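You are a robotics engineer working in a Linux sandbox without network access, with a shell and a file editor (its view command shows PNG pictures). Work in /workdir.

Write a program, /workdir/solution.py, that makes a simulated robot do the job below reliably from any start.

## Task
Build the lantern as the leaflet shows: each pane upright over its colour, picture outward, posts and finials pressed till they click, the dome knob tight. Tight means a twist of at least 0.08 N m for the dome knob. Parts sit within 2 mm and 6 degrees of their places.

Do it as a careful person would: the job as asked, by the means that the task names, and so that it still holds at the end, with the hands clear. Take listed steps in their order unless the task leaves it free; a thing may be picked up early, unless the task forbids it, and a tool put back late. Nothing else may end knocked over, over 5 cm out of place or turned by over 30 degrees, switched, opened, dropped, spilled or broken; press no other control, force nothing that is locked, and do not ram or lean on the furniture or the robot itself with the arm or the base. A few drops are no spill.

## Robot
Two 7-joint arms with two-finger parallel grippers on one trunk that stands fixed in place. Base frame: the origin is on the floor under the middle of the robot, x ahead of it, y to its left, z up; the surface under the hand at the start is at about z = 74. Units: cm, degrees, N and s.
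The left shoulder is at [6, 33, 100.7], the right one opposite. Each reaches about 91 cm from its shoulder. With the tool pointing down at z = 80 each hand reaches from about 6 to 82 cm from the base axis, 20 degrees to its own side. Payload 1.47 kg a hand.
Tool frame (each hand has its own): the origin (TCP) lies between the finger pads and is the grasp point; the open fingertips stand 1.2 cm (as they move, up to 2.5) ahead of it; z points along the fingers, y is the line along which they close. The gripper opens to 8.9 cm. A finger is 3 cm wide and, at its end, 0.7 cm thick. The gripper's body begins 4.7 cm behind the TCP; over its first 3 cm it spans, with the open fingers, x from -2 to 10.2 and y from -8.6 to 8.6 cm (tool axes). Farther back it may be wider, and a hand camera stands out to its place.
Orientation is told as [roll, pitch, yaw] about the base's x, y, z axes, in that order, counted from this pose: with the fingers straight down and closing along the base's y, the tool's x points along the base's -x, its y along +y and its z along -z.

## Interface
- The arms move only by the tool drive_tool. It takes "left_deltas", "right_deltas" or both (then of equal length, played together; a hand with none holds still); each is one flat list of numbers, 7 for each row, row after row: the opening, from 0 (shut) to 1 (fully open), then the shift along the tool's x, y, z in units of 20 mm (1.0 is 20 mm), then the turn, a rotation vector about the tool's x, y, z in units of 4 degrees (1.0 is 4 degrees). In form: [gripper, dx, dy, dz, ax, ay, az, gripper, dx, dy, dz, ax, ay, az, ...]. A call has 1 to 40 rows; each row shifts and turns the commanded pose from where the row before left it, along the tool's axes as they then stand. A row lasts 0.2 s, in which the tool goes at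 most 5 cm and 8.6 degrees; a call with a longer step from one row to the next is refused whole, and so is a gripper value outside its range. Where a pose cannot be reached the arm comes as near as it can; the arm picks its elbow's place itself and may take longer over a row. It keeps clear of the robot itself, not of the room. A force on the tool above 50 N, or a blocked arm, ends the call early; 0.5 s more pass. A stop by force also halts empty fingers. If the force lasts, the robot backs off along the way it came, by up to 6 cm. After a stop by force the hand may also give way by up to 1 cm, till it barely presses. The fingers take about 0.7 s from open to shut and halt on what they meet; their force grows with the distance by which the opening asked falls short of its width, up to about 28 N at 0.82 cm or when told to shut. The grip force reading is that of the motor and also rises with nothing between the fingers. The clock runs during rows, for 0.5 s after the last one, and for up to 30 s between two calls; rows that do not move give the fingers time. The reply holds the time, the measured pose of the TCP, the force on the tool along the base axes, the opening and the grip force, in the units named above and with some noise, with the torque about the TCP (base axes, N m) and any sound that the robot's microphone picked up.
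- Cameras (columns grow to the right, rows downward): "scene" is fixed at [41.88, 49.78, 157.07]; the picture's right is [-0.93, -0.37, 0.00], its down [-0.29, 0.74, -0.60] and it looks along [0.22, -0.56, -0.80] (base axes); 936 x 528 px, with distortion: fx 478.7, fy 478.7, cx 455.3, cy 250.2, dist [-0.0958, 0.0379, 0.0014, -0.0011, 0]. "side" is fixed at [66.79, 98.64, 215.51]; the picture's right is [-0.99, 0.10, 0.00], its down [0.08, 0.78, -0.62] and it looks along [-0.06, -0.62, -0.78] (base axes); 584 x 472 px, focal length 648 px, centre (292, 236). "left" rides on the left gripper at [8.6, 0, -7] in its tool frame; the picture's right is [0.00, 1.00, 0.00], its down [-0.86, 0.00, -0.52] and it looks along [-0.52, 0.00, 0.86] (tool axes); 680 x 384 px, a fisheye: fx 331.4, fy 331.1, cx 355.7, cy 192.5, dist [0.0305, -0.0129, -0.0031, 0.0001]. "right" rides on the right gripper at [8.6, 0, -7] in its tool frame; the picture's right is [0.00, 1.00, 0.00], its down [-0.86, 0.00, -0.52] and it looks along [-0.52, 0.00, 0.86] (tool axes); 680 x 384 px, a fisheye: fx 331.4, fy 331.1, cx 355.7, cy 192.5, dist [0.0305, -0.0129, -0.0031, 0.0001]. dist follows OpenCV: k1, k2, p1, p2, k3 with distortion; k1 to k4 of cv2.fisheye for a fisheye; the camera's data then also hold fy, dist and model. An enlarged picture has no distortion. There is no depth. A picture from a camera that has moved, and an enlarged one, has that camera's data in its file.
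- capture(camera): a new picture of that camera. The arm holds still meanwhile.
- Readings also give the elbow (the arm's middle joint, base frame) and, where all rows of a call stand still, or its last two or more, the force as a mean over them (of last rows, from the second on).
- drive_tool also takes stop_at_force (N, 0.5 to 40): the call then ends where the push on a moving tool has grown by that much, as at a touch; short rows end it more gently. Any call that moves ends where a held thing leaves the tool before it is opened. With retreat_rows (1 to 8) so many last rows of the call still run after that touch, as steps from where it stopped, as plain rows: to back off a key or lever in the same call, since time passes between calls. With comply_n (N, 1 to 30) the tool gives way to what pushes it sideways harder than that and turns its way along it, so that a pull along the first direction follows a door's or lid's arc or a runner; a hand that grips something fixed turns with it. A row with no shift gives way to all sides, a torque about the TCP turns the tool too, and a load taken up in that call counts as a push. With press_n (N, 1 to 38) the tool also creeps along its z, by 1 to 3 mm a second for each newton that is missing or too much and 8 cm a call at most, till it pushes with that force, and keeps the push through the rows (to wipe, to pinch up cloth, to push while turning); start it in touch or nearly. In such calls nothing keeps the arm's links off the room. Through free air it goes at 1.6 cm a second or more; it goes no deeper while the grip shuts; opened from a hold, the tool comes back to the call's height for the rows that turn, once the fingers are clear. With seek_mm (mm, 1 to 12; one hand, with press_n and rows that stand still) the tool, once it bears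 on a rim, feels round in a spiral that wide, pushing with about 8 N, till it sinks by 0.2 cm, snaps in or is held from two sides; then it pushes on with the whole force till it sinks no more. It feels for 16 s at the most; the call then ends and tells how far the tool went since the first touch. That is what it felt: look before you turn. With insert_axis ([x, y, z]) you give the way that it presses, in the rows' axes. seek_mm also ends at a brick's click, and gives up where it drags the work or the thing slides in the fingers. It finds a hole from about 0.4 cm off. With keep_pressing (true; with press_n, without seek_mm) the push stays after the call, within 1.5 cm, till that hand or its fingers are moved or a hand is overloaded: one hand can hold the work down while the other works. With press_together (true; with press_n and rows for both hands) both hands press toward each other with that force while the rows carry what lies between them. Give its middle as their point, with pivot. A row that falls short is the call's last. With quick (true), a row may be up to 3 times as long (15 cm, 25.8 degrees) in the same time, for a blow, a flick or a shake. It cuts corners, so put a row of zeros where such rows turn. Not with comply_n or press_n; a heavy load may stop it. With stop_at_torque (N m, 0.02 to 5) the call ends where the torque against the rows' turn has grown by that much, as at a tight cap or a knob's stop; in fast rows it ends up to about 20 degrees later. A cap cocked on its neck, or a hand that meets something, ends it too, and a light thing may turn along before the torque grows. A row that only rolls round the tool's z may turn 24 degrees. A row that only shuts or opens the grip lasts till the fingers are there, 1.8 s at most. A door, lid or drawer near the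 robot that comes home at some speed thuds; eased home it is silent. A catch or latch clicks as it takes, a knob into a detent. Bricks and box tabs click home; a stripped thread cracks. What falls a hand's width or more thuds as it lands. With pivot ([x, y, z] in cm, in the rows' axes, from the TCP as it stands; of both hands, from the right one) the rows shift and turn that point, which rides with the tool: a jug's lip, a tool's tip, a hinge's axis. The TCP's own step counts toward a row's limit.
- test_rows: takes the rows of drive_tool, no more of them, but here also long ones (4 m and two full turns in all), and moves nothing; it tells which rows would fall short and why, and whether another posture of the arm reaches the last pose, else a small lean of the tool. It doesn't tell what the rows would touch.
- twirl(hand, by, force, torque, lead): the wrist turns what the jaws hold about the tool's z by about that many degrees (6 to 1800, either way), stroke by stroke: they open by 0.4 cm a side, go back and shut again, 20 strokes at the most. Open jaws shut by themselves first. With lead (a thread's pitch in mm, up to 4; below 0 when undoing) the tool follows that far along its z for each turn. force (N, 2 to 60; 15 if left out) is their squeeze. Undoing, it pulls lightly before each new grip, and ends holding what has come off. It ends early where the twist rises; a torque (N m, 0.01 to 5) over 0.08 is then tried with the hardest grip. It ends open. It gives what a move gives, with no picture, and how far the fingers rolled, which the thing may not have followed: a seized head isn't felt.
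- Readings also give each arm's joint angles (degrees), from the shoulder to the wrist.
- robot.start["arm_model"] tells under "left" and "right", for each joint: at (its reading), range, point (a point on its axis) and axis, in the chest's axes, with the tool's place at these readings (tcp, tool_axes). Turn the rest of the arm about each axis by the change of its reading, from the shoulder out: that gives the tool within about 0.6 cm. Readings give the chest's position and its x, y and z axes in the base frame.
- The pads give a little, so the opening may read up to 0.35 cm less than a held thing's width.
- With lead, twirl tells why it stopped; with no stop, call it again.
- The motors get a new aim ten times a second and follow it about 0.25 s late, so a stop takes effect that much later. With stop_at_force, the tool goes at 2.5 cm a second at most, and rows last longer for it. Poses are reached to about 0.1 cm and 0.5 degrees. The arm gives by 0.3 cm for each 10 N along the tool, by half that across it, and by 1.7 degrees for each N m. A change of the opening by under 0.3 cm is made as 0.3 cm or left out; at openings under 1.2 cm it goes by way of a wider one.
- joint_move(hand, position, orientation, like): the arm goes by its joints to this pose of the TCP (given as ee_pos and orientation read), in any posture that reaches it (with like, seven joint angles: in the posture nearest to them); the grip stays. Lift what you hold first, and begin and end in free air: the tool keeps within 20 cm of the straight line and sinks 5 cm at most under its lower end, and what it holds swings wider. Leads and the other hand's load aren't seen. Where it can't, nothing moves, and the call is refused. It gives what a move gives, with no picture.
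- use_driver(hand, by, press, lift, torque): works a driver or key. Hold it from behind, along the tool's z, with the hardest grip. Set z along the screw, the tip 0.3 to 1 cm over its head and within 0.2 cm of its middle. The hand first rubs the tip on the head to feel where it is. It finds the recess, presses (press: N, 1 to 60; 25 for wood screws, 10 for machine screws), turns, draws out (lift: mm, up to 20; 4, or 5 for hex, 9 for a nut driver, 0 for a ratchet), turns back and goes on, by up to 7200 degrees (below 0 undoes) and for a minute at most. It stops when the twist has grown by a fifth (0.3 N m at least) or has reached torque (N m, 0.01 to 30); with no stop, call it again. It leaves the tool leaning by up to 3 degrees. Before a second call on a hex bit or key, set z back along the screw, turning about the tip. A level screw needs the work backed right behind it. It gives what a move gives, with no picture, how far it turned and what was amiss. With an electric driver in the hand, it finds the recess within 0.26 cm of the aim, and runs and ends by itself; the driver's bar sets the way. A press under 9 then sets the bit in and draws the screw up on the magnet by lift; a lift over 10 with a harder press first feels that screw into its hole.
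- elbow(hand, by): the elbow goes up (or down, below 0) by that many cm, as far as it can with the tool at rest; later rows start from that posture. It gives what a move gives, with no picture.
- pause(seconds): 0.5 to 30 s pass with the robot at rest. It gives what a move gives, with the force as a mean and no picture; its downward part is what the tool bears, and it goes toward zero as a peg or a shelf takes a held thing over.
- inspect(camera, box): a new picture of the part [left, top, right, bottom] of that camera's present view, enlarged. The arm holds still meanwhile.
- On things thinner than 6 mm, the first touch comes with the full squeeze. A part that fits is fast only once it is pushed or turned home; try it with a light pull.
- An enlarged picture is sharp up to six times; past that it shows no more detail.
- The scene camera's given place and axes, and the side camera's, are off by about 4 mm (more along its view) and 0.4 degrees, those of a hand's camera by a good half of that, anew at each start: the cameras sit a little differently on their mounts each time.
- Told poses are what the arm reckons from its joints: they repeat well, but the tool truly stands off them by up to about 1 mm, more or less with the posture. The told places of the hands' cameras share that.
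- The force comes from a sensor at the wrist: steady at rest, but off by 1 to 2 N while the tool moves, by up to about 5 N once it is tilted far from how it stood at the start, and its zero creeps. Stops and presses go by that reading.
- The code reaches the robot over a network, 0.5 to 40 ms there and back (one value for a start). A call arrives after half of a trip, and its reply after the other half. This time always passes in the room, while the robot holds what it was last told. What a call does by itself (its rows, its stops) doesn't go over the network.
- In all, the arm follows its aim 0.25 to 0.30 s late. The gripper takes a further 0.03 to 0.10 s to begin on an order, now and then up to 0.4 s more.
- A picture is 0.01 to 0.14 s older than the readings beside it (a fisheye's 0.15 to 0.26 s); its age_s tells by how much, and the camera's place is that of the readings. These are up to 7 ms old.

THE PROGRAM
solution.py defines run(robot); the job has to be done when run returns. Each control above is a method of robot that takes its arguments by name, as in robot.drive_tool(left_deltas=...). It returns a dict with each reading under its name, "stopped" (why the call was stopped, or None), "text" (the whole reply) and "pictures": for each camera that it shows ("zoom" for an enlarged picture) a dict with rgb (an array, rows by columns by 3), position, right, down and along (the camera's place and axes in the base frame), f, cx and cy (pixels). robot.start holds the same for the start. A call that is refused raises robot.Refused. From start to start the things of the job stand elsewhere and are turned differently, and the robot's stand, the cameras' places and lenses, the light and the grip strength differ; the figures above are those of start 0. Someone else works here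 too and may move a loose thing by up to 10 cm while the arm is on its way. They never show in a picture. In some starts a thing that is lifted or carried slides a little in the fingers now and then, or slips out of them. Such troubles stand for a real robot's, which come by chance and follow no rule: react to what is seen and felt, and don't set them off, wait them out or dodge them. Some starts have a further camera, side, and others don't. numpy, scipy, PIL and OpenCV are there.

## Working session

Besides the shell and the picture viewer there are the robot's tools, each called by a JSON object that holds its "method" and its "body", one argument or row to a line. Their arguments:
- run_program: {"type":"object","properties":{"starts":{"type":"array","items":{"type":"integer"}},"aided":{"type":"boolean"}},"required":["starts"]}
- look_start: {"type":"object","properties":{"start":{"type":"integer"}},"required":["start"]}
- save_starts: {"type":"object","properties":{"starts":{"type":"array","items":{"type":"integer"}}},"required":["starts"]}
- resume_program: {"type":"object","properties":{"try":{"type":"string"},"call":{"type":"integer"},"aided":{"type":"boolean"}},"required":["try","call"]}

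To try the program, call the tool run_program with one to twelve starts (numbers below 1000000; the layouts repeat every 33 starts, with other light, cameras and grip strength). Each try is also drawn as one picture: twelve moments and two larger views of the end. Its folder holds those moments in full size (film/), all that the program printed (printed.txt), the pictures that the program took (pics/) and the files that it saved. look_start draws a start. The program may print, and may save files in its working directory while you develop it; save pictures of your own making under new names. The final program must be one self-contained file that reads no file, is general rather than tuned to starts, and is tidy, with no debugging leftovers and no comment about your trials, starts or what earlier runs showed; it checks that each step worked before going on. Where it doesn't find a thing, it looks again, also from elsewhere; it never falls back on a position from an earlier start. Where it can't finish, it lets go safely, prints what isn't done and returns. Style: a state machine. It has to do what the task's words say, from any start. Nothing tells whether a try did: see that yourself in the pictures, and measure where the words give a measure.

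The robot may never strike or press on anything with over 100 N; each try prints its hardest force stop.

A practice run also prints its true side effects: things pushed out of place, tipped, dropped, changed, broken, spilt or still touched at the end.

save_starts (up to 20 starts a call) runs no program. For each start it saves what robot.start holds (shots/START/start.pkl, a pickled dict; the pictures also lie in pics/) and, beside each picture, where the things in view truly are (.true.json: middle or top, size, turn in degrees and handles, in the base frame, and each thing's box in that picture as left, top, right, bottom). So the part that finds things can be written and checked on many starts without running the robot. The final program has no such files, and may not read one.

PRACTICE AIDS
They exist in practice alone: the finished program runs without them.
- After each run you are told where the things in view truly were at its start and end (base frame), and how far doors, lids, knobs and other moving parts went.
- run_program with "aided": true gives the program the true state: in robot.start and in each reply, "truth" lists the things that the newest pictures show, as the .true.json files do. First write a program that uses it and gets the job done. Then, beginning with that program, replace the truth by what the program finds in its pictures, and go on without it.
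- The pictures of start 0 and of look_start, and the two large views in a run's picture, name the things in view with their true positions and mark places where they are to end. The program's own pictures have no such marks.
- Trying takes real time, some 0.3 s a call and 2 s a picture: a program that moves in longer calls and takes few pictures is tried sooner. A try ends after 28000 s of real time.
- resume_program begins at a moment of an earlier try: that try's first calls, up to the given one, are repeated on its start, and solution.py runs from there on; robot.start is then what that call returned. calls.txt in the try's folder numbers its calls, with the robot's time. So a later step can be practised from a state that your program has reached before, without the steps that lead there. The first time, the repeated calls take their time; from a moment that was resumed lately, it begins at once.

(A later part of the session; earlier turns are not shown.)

```bash
cd /workdir; cat dev/src/65_plan.py
```

```text
# ---------------------------------------------------------------------------------------------
# Choosing how to grip a part and where to put it
# ---------------------------------------------------------------------------------------------

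APPROACH = 6.0  # how far back from its grip a hand looks at a part
HOVER = 1.8  # how far over the lantern a part is measured in the fingers
STANDING_LEAN = 69  # the lean of the tool that sets a part on its foot


@dataclass
class Handling:
    """How a kind of part is gripped and joined."""

    waist: float  # the height on the part at which the pads hold it
    floor: float  # the height on the part down to which the fingertips may go
    turns: range  # the headings that the tool may have on it
    lift: float  # how far it is lifted to come free
    enter: float  # its height over its seat when it meets the lantern
    proof: float  # its height over its seat when it has surely gone in
    rest: float  # its height over its seat when it is let go
    fastened: bool = False  # whether it is pressed or screwed home after that


HANDLING = {
    TEA_LIGHT.name: Handling(1.7, 0.75, ANY_TURN, 1.5, 1.0, 0.65, 0.4),
    POST.name: Handling(8.2, 6.3, range(0, 360, 90), 1.8, 0.9, 0.45, 0.1, True),
    PANE.name: Handling(8.2, 6.3, range(90, 360, 180), 2.4, 10.0, 9.2, 0.0),
    ROOF.name: Handling(4.3, 3.35, ANY_TURN, 1.5, 0.8, 0.35, 0.0),
    FINIAL.name: Handling(1.2, 0.3, ANY_TURN, 1.5, 0.8, 0.45, 0.2, True),
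    KNOB.name: Handling(1.4, 0.6, ANY_TURN, 1.5, 1.0, 0.75, 0.6, True),
}


@dataclass
class Grasp:
    """A way to hold a part: its pose in the tool frame, and the fingers' gap on it and around it."""

    hold: np.ndarray
    width: float
    opening: float
    cost: float


@dataclass
class Job:
    """One part to be taken to a goal by one hand. The goal is a seat, or a place on the mat."""

    hand: Hand
    part: Thing
    grasp: Grasp
    goal: np.ndarray
    seat: np.ndarray


def hold_at(rotation, waist, contact):
    """The hold in which the tool has this rotation on the part, whose waist is at the contact."""
    return frame(rotation.T, contact) @ turned(0, -Z * waist)


def top_grasps(shape, leans=(0, -10, 10, -20, 20, -30, 30, -40, 40)):
    """Grasps from above on an upright part."""
    how = HANDLING[shape.name]
    for turn, lean, offset in itertools.product(how.turns, leans, (0.0, 0.7)):
        cos, sin, _ = level(abs(lean))
        depth = (how.waist - how.floor - (1.5 - offset) * sin) / cos
        if depth > 0.4 and (lean or not offset):
            contact = (-np.sign(lean) * offset, 0, fingertip(shape.width) - depth)
            yield Grasp(hold_at(aimed(turn, lean), how.waist, contact), shape.width,
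                        shape.width + 1.6, 0.12 * abs(lean) + 0.5 * (lean > 0) + offset)


def pressing_grasps(shape):
    """Ways to set the shut fingertips on a part's top."""
    for turn, lean in itertools.product(ANY_TURN, (0, -10, 10, -20, 20, -30, 30)):
        contact = (-np.sign(lean) * 1.0, 0.35, fingertip(0.0))
        yield Grasp(hold_at(aimed(turn, lean), heights(shape.boxes)[1], contact), 0.0, 0.0,
                    0.2 * abs(lean))


def side_grasps(shape, standing):
    """Grasps on a round part that lies with its x axis down; if standing, those that can set it
    on its foot."""
    deepest = shape.width / 2 - 0.12
    depths = [depth for depth in (deepest, 0.55, 0.35, 0.2) if depth > 0.3 or not standing]
    slants, offsets = ((0, 10, 20), (-0.6,)) if standing else ((0, -10, 10, -20, 20), (0, -1, 1))
    for roll, slant, offset, depth, play in itertools.product((0, -10, 10, -20, 20), slants, offsets,
                                                              depths, (1.4, 0.7)):
        cost = 0.05 * (abs(roll) + abs(slant)) + 0.5 * abs(offset) + 1.2 / depth - 0.7 * play
        across = aimed(180 + roll, 90 - slant)
        grasps = [(across, HANDLING[shape.name].waist, shape.width, cost)]
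        if not standing:
            length = shape.profile[-1][0]
            grasps += [(across @ spin(Z * 180), *grasps[0][1:])]
            grasps += [(across @ spin(Z * turn), length / 2, length, cost + 1.5)
                       for turn in (90, -90) if not slant]
        for rotation, waist, width, cost in grasps:
            yield Grasp(hold_at(rotation, waist, (offset, 0, fingertip(width) - depth)),
                        width, width + play, cost)


def resting(shape, rotation, spot):
    """The pose in which a round part with this rotation touches the mat, its middle over the spot."""
    up = rotation[2, 2]
    lowest = min(z * up - radius * np.sqrt(max(0.0, 1 - up ** 2)) for z, radius in shape.profile)
    return frame(rotation, spot - Z * lowest - flat(rotation @ shape.middle))


class Planner:
    """Finds grasps and goals that the arms reach and that leave the gripper room."""

    def __init__(self, pilot, bench):
        self.pilot, self.bench = pilot, bench
        self.doubt = 0.0
        self.dice = np.random.default_rng(0)

    def effort(self, hand, tool, rise):
        """How awkward it is to work at this pose. After failures, doubt varies the choice."""
        return (hand.chain.effort(tool, backed(tool, APPROACH), moved(tool, Z * rise))
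                + 0.4 * hand.parked + self.doubt * self.dice.random())

    def has_room(self, grasp, tool, rise, obstacles, supports, margin):
        """Whether the open gripper can come and go, and the shut one rise, at this pose."""
        opened = gripper(grasp.opening)
        shut = gripper(grasp.width)
        if clearance(tool @ np.concatenate([opened, shut]), supports) < 0.08:
            return False
        boxes = [swept([backed(tool, back) for back in np.linspace(0, APPROACH, 4)], opened),
                 swept([moved(tool, Z * up) for up in np.linspace(0, rise, 3)], shut)]
        return clearance(np.concatenate(boxes), obstacles) > margin

    def grips(self, part, grasps, margin, things=None):
        """The hands and grasps with which the part can be gripped where it is, the best first."""
        bench, lift = self.bench, HANDLING[part.shape.name].lift
        supports = [bench.table, bench.mat] + [bench.host] * (part.seat is not None)
        obstacles = boxes_of(things or bench.known(part, *supports))
        supports = boxes_of(supports)
        tools = [part.pose @ inv(grasp.hold) for grasp in grasps]
        options = [(grasp.cost + self.effort(hand, tool, lift), hand, grasp, tool)
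                   for hand in self.pilot.hands for grasp, tool in zip(grasps, tools)]
        for hand, grasp, tool in easiest(options):
            if self.has_room(grasp, tool, lift, obstacles, supports, margin):
                yield hand, grasp

    def placings(self, hand, part, grasp, goals, margin):
        """Those of the goals, each a cost, a pose and a seat, that the hand can put the part at."""
        bench, how = self.bench, HANDLING[part.shape.name]
        joining = bool(goals) and goals[0][2] is not None
        rest, rise = (how.rest, how.enter + HOVER - how.rest) if joining else (0.0, 3.0)
        supports = [bench.table, bench.mat] + [bench.host] * joining
        obstacles, supports = boxes_of(bench.known(part, *supports)), boxes_of(supports)
        tools = [moved(goal, Z * rest) @ inv(grasp.hold) for _, goal, _ in goals]
        options = [(cost + self.effort(hand, tool, rise), tool, goal, seat)
                   for (cost, goal, seat), tool in zip(goals, tools)]
        for tool, goal, seat in easiest(options):
            if self.has_room(grasp, tool, rise, obstacles, supports, margin):
                yield Job(hand, part, grasp, goal, seat), moved(tool, Z * rise), tool

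    def rehearse(self, job, over_goal, at_goal):
        """Asks the robot whether the arm can do the whole job."""
        hand, part, grasp, pilot = job.hand, job.part, job.grasp, self.pilot
        pilot.park(pilot.other(hand))
        grip = part.pose @ inv(grasp.hold)
        lifted = moved(grip, Z * HANDLING[part.shape.name].lift)
        laden = np.concatenate([gripper(grasp.width), grasp.hold @ part.shape.boxes])
        for way, joints in pilot.routes(hand, hand.pose, hand.joints, backed(grip, APPROACH),
                                        gripper(grasp.opening), self.bench.known()):
            onward = pilot.routes(hand, lifted, joints, over_goal, laden, self.bench.known(part))
            for way_on, _ in itertools.islice(onward, 2):
                if hand.can_follow([*way, *[grip] * 3, *way_on, at_goal]):
                    return True
        return False

    def plan(self, part, grasps, goals, patience):
        """The best job that takes the part to one of goals(hand, grasp), or None."""
        grasps = list(grasps)
        for margin in (0.8, 0.25):
            for hand, grasp in itertools.islice(self.grips(part, grasps, margin), patience):
                placings = self.placings(hand, part, grasp, goals(hand, grasp), margin)
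                for job, over_goal, at_goal in itertools.islice(placings, 2):
                    if self.rehearse(job, over_goal, at_goal):
                        return job
        return None

    def seat_goals(self, part, seats):
        """Goals for the seats; the best are those that both cameras see well, from two sides."""
        def goals(hand, grasp):
            for seat in seats:
                pose = self.bench.seat_pose(seat)
                over = moved(pose, Z * (HANDLING[part.shape.name].enter + HOVER))
                eye = apply(over @ inv(grasp.hold), LENS[:3, 3])
                alike = abs(unit(flat(eye - pose[:3, 3])) @ unit((26, 40 * hand.side, 0)))
                yield alike + 3 * hidden(eye, over[None, :3, 3], blockers)[0], pose, seat
        blockers = self.bench.blockers(part)
        return lambda hand, grasp: list(goals(hand, grasp))

    def joining(self, part):
        """A job that builds the upright part in."""
        for seats in self.bench.free_seats(part):
            job = self.plan(part, top_grasps(part.shape), self.seat_goals(part, seats), None)
            if job:
                return job
        return None

    def standing_up(self, part):
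        """A job that sets a lying part on its foot, with the tool nearly level."""
        def goals(hand, grasp):
            handy = hand.chain.shoulder + (44, -7 * hand.side, 0)
            return [(0.1 * norm(flat(spot - handy)) + 0.04 * abs(turn - 105),
                     resting(part.shape, aimed(turn * hand.side, STANDING_LEAN) @ grasp.hold[:3, :3], spot),
                     None) for spot in spots for turn in (90, 105, 120, 135)]
        spots = self.bench.free_spots(part)
        return self.plan(part, side_grasps(part.shape, True), goals, 8)

    def moving(self, part):
        """A job that takes a part to where both hands reach it and have room."""
        def goals(hand, grasp):
            if part.shape is PANE:
                poses = [slot @ half for slot in self.bench.slots(part) for half in QUARTERS[::2]]
            else:
                lie = spin(Y * 90) @ spin(Z * -heading(grasp.hold[2, :3])) if part.lies else np.eye(3)
                poses = [resting(part.shape, spin(Z * turn) @ lie, spot)
                         for spot in spots for turn in range(0, 360, 60)]
            return [(0.1 * norm(flat(pose[:3, 3] - (46, -8, 0))), pose, None) for pose in poses
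                    if gap(pose, part.pose) > 3]
        spots = self.bench.free_spots(part)
        return self.plan(part, self.loose_grasps(part), goals, 8)

    def loose_grasps(self, part):
        return list(side_grasps(part.shape, False) if part.lies else top_grasps(part.shape))

    def hemmed_in(self, part):
        """Whether the finished lantern would leave no good grip on this part."""
        bench = self.bench
        things = [bench.finished, *bench.known(part, bench.roof, *bench.posts, *bench.panes.values())]
        if clearance(part.boxes, grown(bench.finished.boxes, 6.0)) > 0:
            return False
        grasps = [grasp for grasp in self.loose_grasps(part) if grasp.cost < 3.0]
        return next(self.grips(part, grasps, 1.2, things), None) is None
```

```bash
cd /workdir; cat dev/src/00_head.py dev/src/10_arm.py
```

```text
"""Builds the festival lantern as its leaflet shows.

The job is a state machine (see Builder.run): survey the table, set the tea light, press in the
posts, slide in the panes, put on the roof, press on the finials, screw on the knob, check, park.
Every part is found by fitting a model of it to pictures of the hand cameras, is looked at again
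just before it is gripped, is measured in the fingers before it is joined, and is checked after.
Units are cm, degrees and N. A pose is a 4 x 4 matrix in the robot's base frame.
"""
import contextlib
import itertools
from dataclasses import dataclass
from enum import Enum, auto

import cv2
import numpy as np
from scipy.spatial.transform import Rotation

X, Y, Z = np.eye(3)
NO_BOXES = np.zeros((0, 4, 4))


class Trouble(Exception):
    """A step did not go as planned; the state machine looks again and retries."""


class Slipped(Trouble):
    """The fingers have lost the part that they held."""


# ---------------------------------------------------------------------------------------------
# Geometry
# ---------------------------------------------------------------------------------------------

def unit(v):
    v = np.asarray(v, float)
    return v / (np.linalg.norm(v, axis=-1, keepdims=True) + 1e-12)


def norm(v):
    return float(np.linalg.norm(v))


def spin(vector):
    """Rotation matrix of a rotation vector in degrees."""
    return cv2.Rodrigues(np.radians(np.asarray(vector, float)))[0]


def spin_of(matrix):
    """Rotation vector, in degrees, of a rotation matrix."""
    return Rotation.from_matrix(matrix).as_rotvec(degrees=True)


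def angle(a, b):
    return float(np.degrees(np.arctan2(norm(np.cross(a, b)), np.dot(a, b))))


def arc(a, b):
    """Rotation vector of the shortest turn from direction a to direction b."""
    return unit(np.cross(a, b)) * angle(a, b)


def heading(v):
    return float(np.degrees(np.arctan2(v[1], v[0])))


def level(degrees):
    """The horizontal unit vector with this heading."""
    return np.array([np.cos(np.radians(degrees)), np.sin(np.radians(degrees)), 0.0])


def wrap(degrees, period=360.0):
    return (degrees + period / 2) % period - period / 2


def frame(rotation=np.eye(3), position=(0, 0, 0)):
    pose = np.eye(4)
    pose[:3, :3], pose[:3, 3] = rotation, position
    return pose


def axes(y, z):
    """Rotation with this z axis and with its y axis as near y as can be."""
    z = unit(z)
    x = unit(np.cross(y, z))
    return np.column_stack([x, np.cross(z, x), z])


def rigid(pose):
    """The pose without the rounding errors that would otherwise build up in it."""
    return frame(axes(pose[:3, 1], pose[:3, 2]), pose[:3, 3])


def inv(pose):
    return frame(pose[:3, :3].T, -pose[:3, :3].T @ pose[:3, 3])


def apply(pose, points):
    return np.asarray(points, float) @ pose[:3, :3].T + pose[:3, 3]


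def moved(pose, shift):
    return frame(pose[:3, :3], pose[:3, 3] + shift)


def backed(pose, distance):
    """The pose drawn back along its own z axis."""
    return moved(pose, -distance * pose[:3, 2])


def nudged(pose, change):
    """The pose shifted by change[:3] and turned by change[3:], both in its own axes."""
    return pose @ frame(spin(change[3:]), change[:3])


def flat(v):
    return np.array([v[0], v[1], 0.0])


def gap(a, b):
    """Horizontal distance between two poses."""
    return norm(a[:2, 3] - b[:2, 3])


def ramp(value, off, on):
    return np.clip((value - off) / (on - off), 0, 1)


def box(low, high):
    """A box is the matrix that takes the cube from -1 to 1 onto it; a pose times a box is a box."""
    low, high = np.array(low, float), np.array(high, float)
    return frame(np.diag(np.abs(high - low) / 2), (low + high) / 2)


def column(half_x, half_y, bottom, top):
    return box((-half_x, -half_y, bottom), (half_x, half_y, top))


def grown(boxes, margin):
    sizes = np.linalg.norm(boxes[:, :3, :3], axis=1, keepdims=True)
    boxes = boxes.copy()
    boxes[:, :3, :3] *= np.maximum(sizes + margin, 0.01) / sizes
    return boxes


def swept(poses, boxes):
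    """The boxes at each of the poses."""
    return (np.array(poses)[:, None] @ boxes).reshape(-1, 4, 4)


def heights(boxes):
    """The heights of the lowest and the highest corner of the boxes."""
    middles, halves = boxes[:, 2, 3], np.abs(boxes[:, 2, :3]).sum(1)
    return float((middles - halves).min()), float((middles + halves).max())


def clearance(first, second):
    """The least gap between two sets of boxes, by their separating axes, up to 3 cm."""
    a, b = first[:, :3], second[:, :3]
    between = a[:, None, :, 3] - b[None, :, :, 3]
    spans = np.abs(a[:, None, :, :3]).sum(-1) + np.abs(b[None, :, :, :3]).sum(-1)
    i, j = np.nonzero((np.abs(between) < spans + 3.0).all(-1))
    a, b = a[i, :, :3].swapaxes(1, 2), b[j, :, :3].swapaxes(1, 2)
    crossed = np.cross(a[:, :, None], b[:, None]).reshape(-1, 9, 3)
    directions = unit(np.concatenate([a, b, crossed + 1e-6 * a[:, :1]], 1))
    extents = np.abs(directions @ np.concatenate([a, b], 1).swapaxes(1, 2)).sum(-1)
    gaps = np.abs(directions @ between[i, j][..., None])[..., 0] - extents
    return float(gaps.max(-1).min(initial=3.0))


def hidden(eye, points, boxes, inside=True):
    """Which of the points lie behind one of the boxes, or inside one."""
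    into = np.linalg.inv(boxes)
    start = (into[:, :3, :3] @ eye + into[:, :3, 3])[:, None]
    way = (points - eye) @ into[:, :3, :3].swapaxes(1, 2) + 1e-9
    one, other = (-1 - start) / way, (1 - start) / way
    enter, leave = np.minimum(one, other).max(-1), np.maximum(one, other).min(-1)
    return ((enter < leave) & (enter > 0) & ((enter if inside else leave) < 1)).any(0)


# ---------------------------------------------------------------------------------------------
# The arms
# ---------------------------------------------------------------------------------------------

TOOL_DOWN = np.diag([-1.0, 1.0, -1.0])
FULL_OPENING = 8.9
GIVE = 0.01  # cm that a feeling hand moves aside for each N that pushes it sideways
LENS = frame(np.column_stack([Y, [-0.8558, 0, -0.5173], [-0.5173, 0, 0.8558]]), (8.57, 0, -7.1))


def aimed(turn, lean=0.0):
    """A rotation of the tool, pointing down. Below 0 it leans to the side of its camera."""
    return spin(Z * turn) @ spin(Y * lean) @ TOOL_DOWN


def fingertip(opening):
    """How far ahead of the TCP the fingertips stand."""
    return float(np.sqrt(5.5 ** 2 - (opening / 2 - 0.9) ** 2) - 3.0)


def gripper(opening):
    """The gripper as boxes in the tool frame. The first SEEN_BOXES show in its camera's pictures."""
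    tip, half = fingertip(opening), opening / 2
    finger = [(1.5, 0.0, 0.7, -3.9, 0.0), (0.75, 0.7, 1.35, -3.9, -0.8),
              (1.3, 0.2, 2.6, -5.8, -3.7), (1.3, 2.0, 5.2, -10.5, -5.3)]
    boxes = [box((-x, side * (half + inner), tip + back), (x, side * (half + outer), tip + front))
             for x, inner, outer, back, front in finger for side in (-1, 1)]
    boxes += [column(2.6, 5.2, -8.0, -4.7), column(3.75, 5.2, -19.0, -8.0),
              column(5.0, 5.0, -30.0, -19.0), box((-5.5, -1.6, -12.2), (-3.2, 1.6, -7.8)),
              box((7.3, -2.2, -10.2), (11.1, 2.2, -6.2)), box((3.7, -1.0, -13.0), (8.0, 1.0, -9.0))]
    return np.array(boxes)


SEEN_BOXES = 9


class Chain:
    """Kinematics of one arm, from the model that the robot gives."""

    def __init__(self, model, chest):
        self.at = np.array(model["at"])
        self.range = np.array(model["range"])
        self.points = apply(chest, model["point"])
        self.axes = unit(np.array(model["axis"]) @ chest[:3, :3].T)
        tool = np.array(model["tool_axes"]).T
        self.tool = chest @ frame(axes(tool[:, 1], tool[:, 2]), model["tcp"])
        shoulder, elbow, wrist = self.points[[0, 3, 5]]
        self.shoulder = shoulder
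        self.roll_sense = np.sign(self.axes[6] @ self.tool[:3, 2])
        self.length = norm(elbow - shoulder) + norm(wrist - elbow)
        local = apply(inv(self.tool), wrist)
        self.wrist_back, self.wrist_aside = -local[2], norm(local[:2])

    def forward(self, joints):
        """The tool's pose, and a point and the direction of every joint's axis."""
        pose, points, directions = np.eye(4), [], []
        for point, axis, change in zip(self.points, self.axes, joints - self.at):
            points.append(apply(pose, point))
            directions.append(pose[:3, :3] @ axis)
            rotation = spin(axis * change)
            pose = pose @ frame(rotation, point - rotation @ point)
        return pose @ self.tool, np.array(points), np.array(directions)

    def solve(self, goal, joints):
        """The joint angles next to the given ones that reach the goal, or None."""
        for _ in range(25):
            pose, points, directions = self.forward(joints)
            error = np.r_[(goal[:3, 3] - pose[:3, 3]) / 25,
                          np.radians(spin_of(goal[:3, :3] @ pose[:3, :3].T))]
            if norm(error) < 0.004:
                return joints
            jacobian = np.vstack([np.cross(directions, pose[:3, 3] - points).T / 25, directions.T])
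            step = jacobian.T @ np.linalg.solve(jacobian @ jacobian.T + 0.002 * np.eye(6), error)
            joints = joints + np.degrees(step) / max(1.0, np.abs(step).max() / 0.3)
        return None

    def follow(self, poses, joints):
        """The joint angles at the end of these poses, as far as they can be foreseen, or None."""
        for pose in poses[::-4][::-1]:
            joints = self.solve(pose, joints)
            if joints is None:
                break
        return joints

    def within_reach(self, pose):
        """The pose, drawn toward the shoulder if the arm is too short for it."""
        inward = unit(flat(self.shoulder - pose[:3, 3]))
        for _ in range(8):
            pose = moved(pose, inward * max(0.0, 1.5 - self.slack(pose)))
        return pose

    def slack(self, pose):
        """How many cm the arm has to spare in length with the tool at this pose."""
        back = pose[:3, 3] - self.wrist_back * pose[:3, 2] - self.shoulder
        along = back @ pose[:3, 2]
        across = norm(back - along * pose[:3, 2]) - self.wrist_aside
        return self.length - float(np.hypot(along, across))

    def effort(self, *poses):
        """How awkward these poses are: near the end of the reach, or of the wrist's roll."""
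        slack = min(self.slack(pose) for pose in poses)
        if slack < 1.5:
            return np.inf
        elbow = apply(inv(poses[0]), self.shoulder * (1, 1.35, 1.2))
        return ramp(slack, 6, 1.5) - 0.02 * slack + 1.5 * ramp(abs(heading(elbow)), 45, 0)


def blend(start, goal, extra_roll=0.0, shift=4.0, turn=7.5):
    """Poses from start to goal in even steps: a straight line, the shortest tilt, and a roll."""
    tilt = arc(start[:3, 2], goal[:3, 2])
    roll = spin_of((spin(tilt) @ start[:3, :3]).T @ goal[:3, :3])[2] + extra_roll
    way = goal[:3, 3] - start[:3, 3]
    count = max(1, int(np.ceil(max(norm(way) / shift, np.hypot(norm(tilt), roll) / turn) - 1e-6)))
    return [frame(spin(tilt * k) @ start[:3, :3] @ spin(Z * roll * k), start[:3, 3] + way * k)
            for k in np.arange(1, count + 1) / count]


class Link:
    """The calls to the robot, with the newest readings and a count of the clicks heard."""

    def __init__(self, robot):
        self.robot = robot
        self.readings = dict(robot.start)
        self.clicks = 0

    def call(self, name, **arguments):
        try:
            reply = getattr(self.robot, name)(**arguments)
        except self.robot.Refused as refusal:
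            raise Trouble(f"{name} was refused: {refusal}") from None
        if "t" in reply:
            self.readings = reply
        self.clicks += any(sound in str(reply.get("heard")) for sound in ("snap", "click"))
        return reply


class Hand:
    """One arm with its gripper and camera, and the part that it holds."""

    def __init__(self, link, name):
        self.link, self.name = link, name
        self.side = 1 if name == "left" else -1
        start = link.readings
        chest = frame(np.array(start["chest axes"]).T, start["chest position"])
        self.chain = Chain(link.robot.start["arm_model"][name], chest)
        self.camera = link.call("capture", camera=name)["pictures"][name]
        self.mount, self.gain = np.eye(4), np.ones(3)
        self.opening = self.width
        self.part, self.hold = None, None
        self.zero = np.zeros(3)
        self.parked = False

    def reading(self, key):
        return self.link.readings[f"{self.name}_{key}"]

    @property
    def pose(self):
        turn = Rotation.from_euler("xyz", self.reading("orientation"), degrees=True).as_matrix()
        return frame(turn @ TOOL_DOWN, self.reading("ee_pos"))

    @property
    def joints(self):
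        return np.array(self.reading("joint angles"))

    @property
    def width(self):
        return self.reading("finger_gap")

    @property
    def body(self):
        """The boxes of the gripper and its load, in the tool frame."""
        load = self.hold @ self.part.shape.boxes if self.part else gripper(self.opening)
        return np.concatenate([gripper(self.width), load])

    @property
    def force(self):
        """The force on the tool since it was last tared."""
        mean = self.link.readings.get(f"{self.name}_mean force", self.reading("force"))
        return np.array(mean) - self.zero

    def tare(self):
        self.zero = self.zero + self.force

    def rows(self, poses):
        """The argument of drive_tool or test_rows that leads through these poses."""
        values = []
        for before, after in zip(poses, poses[1:]):
            step = inv(before) @ after
            values += [min(self.opening / FULL_OPENING, 1.0), *(step[:3, 3] / 2),
                       *(spin_of(step[:3, :3]) / 4)]
        return {f"{self.name}_deltas": [round(float(value), 6) for value in values]}

    def can_follow(self, poses):
        """Asks the robot whether the arm can go through these poses from where it is."""
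        every = 1 + len(poses) // 39
        reply = self.link.call("test_rows", **self.rows([self.pose, *poses[::-every][::-1]]))
        return "fall short" not in reply["text"]

    def drive(self, poses, rest=2, **options):
        """Goes through the poses and rests for some rows. Tells why it stopped early, if it did."""
        poses = [self.pose, *poses]
        poses += poses[-1:] * rest
        for first in range(0, len(poses) - 1, 40):
            reply = self.link.call("drive_tool", **self.rows(poses[first:first + 41]), **options)
            if self.part:
                self.part.pose = self.pose @ self.hold
                if self.width < self.part.shape.width / 2:
                    part, self.part = self.part, None
                    raise Slipped(f"the {part.shape.name} slipped out of the fingers")
            if reply["stopped"]:
                return reply["stopped"]
        return None

    def shift(self, way, step=2.0, **options):
        return self.drive(blend(self.pose, moved(self.pose, way), shift=step), **options)

    def grip(self, opening):
        self.opening = opening
        self.drive([], rest=4)

    def settle(self, goal, tolerance=0.04):
        """Makes a short move in free air, and corrects what error is left of it."""
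        for _ in range(4):
            error = inv(goal) @ self.pose
            if norm(error[:3, 3]) < tolerance and norm(spin_of(error[:3, :3])) < 7 * tolerance:
                return
            self.drive(blend(self.pose, goal, shift=1.0, turn=3.0), rest=3)
        if norm(goal[:3, 3] - self.pose[:3, 3]) > tolerance + 0.2:
            raise Trouble(f"the {self.name} hand falls short of its goal")

    def feel_down(self, depth, limit, step=0.12):
        """Goes down step by step, giving way to the sides, till it is so deep, pushes with the
        limit or hears a click. Tells how much of the depth is left."""
        floor, clicks = self.pose[2, 3] - depth, self.link.clicks
        for _ in range(60):
            left, push = self.pose[2, 3] - floor, max(self.force[2], 0.0)
            if left < 0.04 or push > limit or self.link.clicks > clicks:
                break
            down = min(step, left + 0.02) + min(0.012 * push, 0.02 * (limit - push))
            guard = {"stop_at_force": limit + 2} if step > 0.25 else {}
            if self.shift(GIVE * flat(self.force) - Z * down, step=0.5, **guard) and not guard:
                break
        return self.pose[2, 3] - floor

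    def ease(self):
        """Backs off upward till the tool no longer pushes."""
        for _ in range(6):
            if self.force[2] < 1.0:
                return
            self.shift(GIVE * flat(self.force) + Z * (0.04 * self.force[2] + 0.02))
```

```bash
cd /workdir; cat dev/src/20_view.py dev/src/30_shapes.py dev/src/40_fit.py
```

```text
# ---------------------------------------------------------------------------------------------
# Pictures
# ---------------------------------------------------------------------------------------------

FINEST = 36  # pixels per cm; the models are no truer than that
MAT_COLOUR = np.array([0.79, 1.0, 0.83])

# How much a pixel has of each tint, from its channels as shares of the brightest one.
TINTS = {
    "gold": lambda r, g, b, light: ramp(np.minimum(r, g) - b, 0.25, 0.38),
    "yellow": lambda r, g, b, light: ramp(np.minimum(r, g) - b, 0.1, 0.2) * ramp(g, 0.66, 0.76),
    "red": lambda r, g, b, light: ramp(r - g - 1.5 * np.maximum(g - b, 0), 0.22, 0.38),
    "blue": lambda r, g, b, light: ramp(b - r, 0.15, 0.3) * ramp(b - g, 0.0, 0.1),
    "green": lambda r, g, b, light: ramp(g - r, 0.25, 0.36) * ramp(g - b, 0.0, 0.1),
    "wood": lambda r, g, b, light: ramp(r - b, 0.08, 0.16) * ramp(r - g, 0.36, 0.26),
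    "mat": lambda r, g, b, light: ramp(g - r, 0.03, 0.1) * ramp(g - b, 0.0, 0.05),
    "pale": lambda r, g, b, light: (ramp(np.ptp([r, g, b], 0), 0.3, 0.2) * ramp(g - r, 0.1, 0.04)
                                    * ramp(light, 0.15, 0.25)),
    "white": lambda r, g, b, light: ramp(np.ptp([r, g, b], 0), 0.15, 0.07) * ramp(light, 0.25, 0.4),
}


class View:
    """A picture by a hand's camera. The camera's pose is corrected by the hand's mount."""

    def __init__(self, picture, hand):
        self.picture, self.hand, self.tool = picture, hand, hand.pose
        self.fingers = self.tool @ gripper(hand.width)[:SEEN_BOXES]
        self.load = hand.part.boxes if hand.part else NO_BOXES
        self.maps = {}

    @property
    def pose(self):
        return self.tool @ LENS @ self.hand.mount

    @property
    def eye(self):
        return self.pose[:3, 3]

    def map(self, name):
        """The picture in balanced colours ("colour"), or how much of a tint each pixel has."""
        if name == "colour" and name not in self.maps:
            smooth = cv2.GaussianBlur(self.picture["rgb"].astype(np.float32), (0, 0), 0.8)
            gain = self.hand.gain.astype(np.float32)
            self.maps[name] = np.minimum(smooth * gain / 255, gain.min())
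        elif name not in self.maps:
            light = self.map("colour").max(-1)
            shares = np.moveaxis(self.map("colour"), -1, 0) / (light + 0.04)
            self.maps[name] = TINTS[name](*shares, light)
        return self.maps[name]

    def pixels(self, points):
        return lens_pixels(self.picture, apply(inv(self.pose), points))

    def shows(self, pixels, margin):
        size = np.array(self.picture["rgb"].shape[1::-1])
        return ((pixels >= margin) & (pixels <= size - 1 - margin)).all(-1)

    def paint(self, mask, boxes):
        """Clears the mask where the picture shows these boxes."""
        ring = along_sides([(-1, -1), (1, -1), (1, 1), (-1, 1)], 6)
        faces = [np.insert(ring, axis, side, axis=1) for axis in range(3) for side in (-1, 1)]
        for one in boxes:
            for face in self.pixels(apply(one, faces)):
                cv2.fillPoly(mask, [np.round(face).astype(np.int32)], 0)


def along_sides(corners, count):
    """So many points on each side of a polygon."""
    corners = np.array(corners, float)
    points = np.linspace(corners, np.roll(corners, -1, 0), count, endpoint=False, axis=1)
    return points.reshape(-1, corners.shape[-1])


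def lens_pixels(camera, points):
    """Pixel coordinates of points that are given in the camera's own axes."""
    x, y, z = np.moveaxis(points, -1, 0)
    radius = np.hypot(x, y) + 1e-9
    theta = np.arctan2(radius, z)
    if camera.get("model") == "fisheye":
        bent = theta * np.polyval([*camera["dist"][::-1], 1.0], np.minimum(theta, 1.3) ** 2)
    else:
        bent = np.tan(np.minimum(theta, 1.45))
    return np.stack([camera["cx"] + camera["f"] * x * bent / radius,
                     camera["cy"] + camera.get("fy", camera["f"]) * y * bent / radius], -1)


def sample(image, pixels, border=cv2.BORDER_REPLICATE):
    """The image's values at a grid of pixel coordinates."""
    return cv2.remap(image, pixels.astype(np.float32), None, cv2.INTER_LINEAR, borderMode=border)


def white_balance(views):
    """The gains that give the mat its known colour in these pictures of one camera."""
    pixels = np.concatenate([view.picture["rgb"].reshape(-1, 3) for view in views]).astype(float)
    greenish = pixels[(pixels[:, 1] > 1.07 * pixels[:, [0, 2]].max(1)) & (pixels[:, 1] > 50)]
    if len(greenish) < 1000:
        raise Trouble("the mat is not to be seen")
    colour = np.median(greenish, 0)
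    return MAT_COLOUR * colour[1] / colour


def reduced(picture, focal):
    """The picture scaled down to this focal length, if its own is longer."""
    scale = min(1.0, focal / picture["f"])
    rgb = cv2.resize(picture["rgb"], None, fx=scale, fy=scale, interpolation=cv2.INTER_AREA)
    return {"rgb": rgb, "f": picture["f"] * scale,
            **{key: (picture[key] + 0.5) * scale - 0.5 for key in ("cx", "cy")}}


def snap(hand):
    return View(hand.link.call("capture", camera=hand.name)["pictures"][hand.name], hand)


def zoom(hand, points, margin=1.0):
    """An enlarged picture by the hand's camera of the points and so many cm around them."""
    camera = hand.camera
    local = apply(inv(hand.pose @ LENS @ hand.mount), np.reshape(points, (-1, 3)))
    pixels = lens_pixels(camera, local)
    pad = margin * camera["f"] / np.linalg.norm(local, axis=1).min()
    height, width = camera["rgb"].shape[:2]
    low = np.clip(pixels.min(0) - pad, 0, [width - 40, height - 40])
    high = np.clip(pixels.max(0) + pad, low + 40, [width, height])
    reply = hand.link.call("inspect", camera=hand.name, box=[int(v) for v in (*low, *high)])
    return View(reduced(reply["pictures"]["zoom"], FINEST * local[:, 2].mean()), hand)


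# ---------------------------------------------------------------------------------------------
# Models of the things. Each has its origin in the middle of its underside, and z up.
# ---------------------------------------------------------------------------------------------

@dataclass(eq=False)
class Shape:
    """What a kind of thing looks like and how much room it takes."""

    name: str
    boxes: list
    edges: list = ()
    width: float = 0.0
    profile: list = None

    def __post_init__(self):
        self.boxes = np.array(self.boxes)
        self.middle = self.boxes[0][:3, 3]


@dataclass(eq=False)
class Thing:
    """A thing in the room. A part that is built in has its seat: its pose on the base."""

    shape: Shape
    pose: np.ndarray = None
    seat: np.ndarray = None

    @property
    def boxes(self):
        return self.pose @ self.shape.boxes

    @property
    def middle(self):
        return apply(self.pose, self.shape.middle)

    @property
    def corners(self):
        cube = np.array(list(itertools.product((-1, 1), repeat=3)))
        return np.concatenate([apply(one, cube) for one in self.boxes])

    @property
    def tilt(self):
        return angle(self.pose[:3, 2], Z)

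    @property
    def lies(self):
        return self.tilt > 45


def edge_samples(starts, ends, one, other, centre):
    """Points along edges, each with the normals of the edge's two faces and the way inward."""
    samples = []
    for start, end, first, second in zip(*(np.reshape(a, (-1, 3)) for a in (starts, ends, one, other))):
        length = norm(end - start)
        count = 1 if length < 0.28 else max(4, int(np.sqrt(length) * 7))
        for share in (np.arange(count) + 0.75) / (count + 0.5):
            point = start + share * (end - start)
            samples.append([point, first, second, centre - point])
    return np.array(samples)


def loft(tint, rings):
    """The edges of a body that is spanned by rings of corners, the lowest ring first."""
    rings = np.array(rings, float)
    after = np.roll(rings, -1, 1)
    sides = after - rings
    faces = unit(np.cross(sides[:-1] + sides[1:], rings[1:] - rings[:-1]))
    cap = np.broadcast_to(Z, rings[:1].shape)
    layers = np.concatenate([-cap, faces, cap])
    return tint, edge_samples([*rings, *rings[:-1]], [*after, *rings[1:]], [*layers[:-1], *faces],
                              [*layers[1:], *np.roll(faces, 1, 1)], rings.mean((0, 1)))


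def rectangle(half_x, half_y, z=0.0):
    return np.array([(-half_x, -half_y, z), (half_x, -half_y, z),
                     (half_x, half_y, z), (-half_x, half_y, z)])


def circle(radius, z=0.0, sides=48):
    return np.array([radius * level(360 * k / sides) + z * Z for k in range(sides)])


def block(tint, half_x, half_y, bottom, top):
    return loft(tint, [rectangle(half_x, half_y, bottom), rectangle(half_x, half_y, top)])


def revolved(tint, profile):
    return loft(tint, [circle(radius, z) for z, radius in profile])


def marking(tint, corners, place):
    """The outline of a patch of colour in the plane z = 0 of the place."""
    starts = apply(place, corners + 0.01 * Z)
    ends, normal = np.roll(starts, -1, 0), place[:3, 2]
    outward = 1e-3 * unit(np.cross(ends - starts, normal))
    return tint, edge_samples(starts, ends, outward + normal, outward - normal, starts.mean(0))


def turned(degrees, position=(0, 0, 0)):
    return frame(spin(Z * degrees), position)


SIDES = {"blue": 0, "green": 90, "red": 180, "yellow": 270}
QUARTERS = [turned(degrees) for degrees in SIDES.values()]
CORNER = 4.7
MAT_THICKNESS = 0.8

MAT = Shape("mat", [column(16.0, 33.5, 0.0, MAT_THICKNESS)],
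            [marking("mat", rectangle(16.0, 33.5), turned(0, Z * MAT_THICKNESS))])
TABLE = Shape("table", [column(90.0, 120.0, -5.0, 0.0)])
LANTERN = Shape("lantern", [column(6.3, 6.3, 0.0, 15.5)])
LEAFLET = Shape("leaflet", [frame(spin(Y * 15)) @ box((-0.5, -23, 0), (14, 23, 32))])
POST_RACK = Shape("post rack", [column(2.4, 10.4, 0.0, 1.5)], [block("wood", 2.4, 10.4, 0.0, 1.5)])
PANE_RACK = Shape("pane rack", [column(2.6, 10.8, 0.0, 0.6), box((0.3, -10.8, 0), (1.4, 10.8, 2.2)),
                                box((-1.4, -10.8, 0), (-0.3, 10.8, 2.2))],
                  [block("wood", 2.6, 10.8, 0.0, 0.6)])

BASE = Shape("base", [column(6.2, 6.2, 0.0, 2.0)],
             [marking(tint, rectangle(0.456, 3.5), turned(side) @ turned(0, (5.5, 0, 2.0)))
              for tint, side in SIDES.items()])

TEA_LIGHT_PROFILE = [(0.0, 1.9), (2.05, 1.9)]
TEA_LIGHT = Shape("tea light", [column(1.9, 1.9, 0.0, 2.05), column(0.5, 0.5, 2.05, 3.7)],
                  [revolved("pale", TEA_LIGHT_PROFILE)], 3.75, TEA_LIGHT_PROFILE)


def post_edges():
    """The outline of a post, without the ends of its grooves."""
    tint, samples = loft("gold", [rectangle(half, half, z) for z, half in ((0, 0.8), (9.85, 0.8), (10, 0.72))])
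    return [(tint, samples[np.abs(samples[:, 0, :2]).min(1) > 0.3])]


POST = Shape("post", [column(0.8, 0.8, 0.0, 10.0), column(0.55, 0.55, -0.9, 0.0)], post_edges(), 1.6)


def pane_edges():
    """The outline of a pane, and those of its four narrow faces."""
    end = frame(np.column_stack([X, -Z, Y]), (0, 4.25, 4.95))
    return [block(None, 0.15, 4.25, 0.0, 9.9),
            *(marking("pale", rectangle(0.15, half), flip @ place) for flip in FLIPS[::2]
              for half, place in ((4.25, turned(0, Z * 9.9)), (4.95, end)))]


# A pane's picture faces along x. Its border has the pane's colour, the field within is cream.
FLIPS = [frame(spin(axis * 180), Z * 4.95) @ turned(0, -Z * 4.95) for axis in (0 * X, Z, X, Y)]
PANE = Shape("pane", [column(0.15, 4.25, 0.0, 9.9)], pane_edges(), 0.3)
PANE_BORDER = [(0.15, side * y, z) for side in (-1, 1)
               for y, z in ((3.9, 3.5), (3.9, 6.5), (2.7, 8.4), (2.2, 8.7), (3.4, 9.0))]
PANE_FIELD = [(0.15, side * y, z) for side in (-1, 1) for y, z in ((2.5, 1.5), (2.0, 1.4), (2.2, 6.6))]
PANE_HUES = {"green": (-0.5, 0.85, -0.35), "blue": (-0.65, -0.1, 0.75), "red": (0.8, -0.45, -0.35),
             "yellow": (0.5, 0.3, -0.8)}

ROOF = Shape("roof", [column(6.2, 6.2, 0.8, 1.4), column(3.7, 3.7, 0.0, 0.8), column(3.0, 3.0, 1.4, 3.0),
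                      column(1.7, 1.7, 3.0, 4.6), column(0.3, 0.3, 4.6, 5.6)],
             [block("red", 6.2, 6.2, 0.8, 1.4),
              *(marking("yellow", circle(0.25, sides=8), quarter @ turned(0, (4.66, y, 1.4)))
                for quarter in QUARTERS for y in (-1.82, 1.82))], 3.4)

FINIAL_PROFILE = [(0.0, 0.78), (0.1, 0.85), (0.55, 0.85), (1.0, 0.85), (1.2, 0.9), (1.45, 0.84),
                  (1.7, 0.72), (1.95, 0.57), (2.22, 0.36), (2.45, 0.19), (2.68, 0.11), (2.8, 0.08)]
FINIAL = Shape("finial", [column(0.85, 0.85, 0.0, 1.9), column(0.4, 0.4, 1.9, 2.8)],
               [revolved("gold", FINIAL_PROFILE)], 1.75, FINIAL_PROFILE)

KNOB_PROFILE = [(0.0, 1.3), (0.1, 1.37), (1.5, 1.37), (1.75, 1.4), (2.05, 1.3), (2.5, 1.0),
                (2.9, 0.7), (3.25, 0.3), (3.6, 0.17), (3.8, 0.1)]
KNOB = Shape("dome knob", [column(1.37, 1.37, 0.0, 2.6), column(0.7, 0.7, 2.6, 3.8)],
             [revolved("gold", KNOB_PROFILE)], 2.8, KNOB_PROFILE)


# ---------------------------------------------------------------------------------------------
# Fitting models to pictures
# ---------------------------------------------------------------------------------------------

def outline(thing, view, blockers):
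    """For each tint, the points of the thing's outline that the view shows, with their normals."""
    fingers = grown(view.fingers, 0.08)
    own = grown(thing.boxes, 0.004) if thing.shape.profile is None else NO_BOXES
    for tint in {tint for tint, _ in thing.shape.edges}:
        samples = np.concatenate([part for name, part in thing.shape.edges if name == tint])
        points, one, other, inward = (samples @ thing.pose[:3, :3].T).swapaxes(0, 1)
        points = points + thing.pose[:3, 3]
        rays = points - view.eye
        first, second = (one * rays).sum(1, keepdims=True), (other * rays).sum(1, keepdims=True)
        normals = unit(np.abs(second) * one + np.abs(first) * other)
        pixel = np.linalg.norm(rays, axis=1) / view.picture["f"]
        room = -(inward * normals).sum(1) / pixel
        keep = np.flatnonzero(((first * second)[:, 0] < 0) & (room > 1.5))
        keep = keep[view.shows(view.pixels(points[keep]), 4)
                    & ~hidden(view.eye, points[keep], fingers)
                    & ~hidden(view.eye, points[keep] - 0.2 * unit(rays[keep]), blockers)
                    & ~hidden(view.eye, points[keep], own, inside=False)]
        if len(keep):
            yield tint, points[keep], normals[keep], pixel[keep]


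def edges_near(view, tint, points, normals, pixel, reach):
    """The three likeliest edges across the outline at each point: offsets in pixels, and scores."""
    steps = np.arange(-reach - 4, reach + 5)
    pixels = view.pixels(points[:, None] + (normals * pixel[:, None])[:, None] * steps[:, None])
    colours = sample(view.map("colour"), pixels)
    change = (np.linalg.norm(colours[:, 2:] - colours[:, :-2], axis=-1)
              / (colours[:, 1:-1].max(-1) + 0.2))
    before, here, after = change[:, 2:-4], change[:, 3:-3], change[:, 4:-2]
    scores = (here > before) * (here >= after) * here ** 2 / (here ** 2 + 0.07 ** 2)
    if tint:
        amount = sample(view.map(tint), pixels)
        inner, outer = np.maximum(amount[:, :-8], amount[:, 2:-6]), amount[:, 8:]
        scores *= (0.3 + 0.7 * inner) * (1 - 0.6 * outer)
    else:
        scores *= 0.7
    offsets = steps[4:-4] + 0.5 * (after - before) / np.maximum(2 * here - before - after, 1e-6)
    best = np.argsort(-scores * np.exp(-0.5 * (steps[4:-4] / reach) ** 2), axis=1)[:, :3]
    return np.take_along_axis(offsets, best, 1), np.take_along_axis(scores, best, 1)


def measure(things, views, blockers, pivot, sigma):
    """Edges near the things' outlines, and how the outlines move with the unknowns of refine."""
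    found = []
    for view, thing in itertools.product(views, things):
        others = [other.boxes for other in things if other is not thing]
        for tint, points, normals, pixel in outline(thing, view, np.concatenate([blockers, *others])):
            columns = []
            for place, sign in ((pivot, 1), (view.pose, -1)):
                arms, ways = apply(inv(place), points), sign * normals @ place[:3, :3]
                columns += [ways, np.radians(np.cross(arms, ways))]
            slopes = np.column_stack([np.hstack(columns) / pixel[:, None], np.ones(len(points))])
            reach = int(np.clip(2.5 * np.linalg.norm(slopes * sigma, axis=1).max(), 4, 120))
            found.append((slopes, *edges_near(view, tint, points, normals, pixel, reach)))
    return [np.concatenate(part) for part in zip(*found)]


def agreement(slopes, offsets, scores, changes, blur):
    """How well each point of the outline lies on an edge, for each of the changes."""
    misses = (changes @ slopes.T)[..., None] - offsets
    return scores * np.exp(-0.5 * (misses / blur) ** 2)


def refine(things, views, blockers, pivot, sigma, mount=np.zeros(6), rounds=3):
    """Moves the things as one body until their outlines lie on edges of the pictures.

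    The unknowns are a shift and a turn in the pivot's axes, with the spreads sigma; a correction
    of the camera's mount, with the spreads mount; and a swelling of the outline by blur. Tells
    what share of the outline lies on edges of the right tint in the end.
    """
    sigma = np.r_[sigma, mount, 0.6] + 1e-6
    total, support = np.zeros(13), 0.0
    for narrow in (1.0, 0.25, 0.08)[:rounds]:
        found = measure(things, views, blockers, pivot, sigma * narrow)
        if not found or len(found[0]) < 12:
            return 0.0
        slopes, offsets, scores = found
        spread = np.linalg.norm(slopes * sigma * narrow, axis=1, keepdims=True)
        draws = np.random.default_rng(0).normal(size=(1500, 13))
        few = slice(None, None, 1 + len(slopes) // 150)
        fits = agreement(slopes[few], offsets[few], scores[few], draws * sigma * narrow,
                         0.3 * spread[few] + 1.0).max(-1).mean(-1)
        odds = fits - 0.01 * ((draws * narrow + total / sigma) ** 2).sum(1)
        change = draws[np.argmax(odds)] * sigma * narrow
        for share in (0.3, 0.3, 0.2, 0.2, 0.1, 0.1, 0.05, 0.0, 0.0):
            blur = share * spread + 1.2
            weights = agreement(slopes, offsets, scores, change, blur)
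            weights *= scores / (weights.sum(1, keepdims=True) + 0.15) / blur ** 2
            weights *= min(1.0, 120 * len(views) / len(slopes))
            matrix = (slopes.T * weights.sum(1)) @ slopes + np.diag(sigma ** -2)
            change = np.linalg.solve(matrix, slopes.T @ (weights * offsets).sum(1) - total / sigma ** 2)
        support = agreement(slopes, offsets, scores, change, 1.5).max(-1).mean()
        total[:12] += change[:12]
        motion = nudged(pivot, change[:6]) @ inv(pivot)
        for thing in things:
            thing.pose = rigid(motion @ thing.pose)
        pivot = moved(pivot, pivot[:3, :3] @ change[:3])
        views[0].hand.mount = nudged(views[0].hand.mount, change[6:12])
    return float(support)
```

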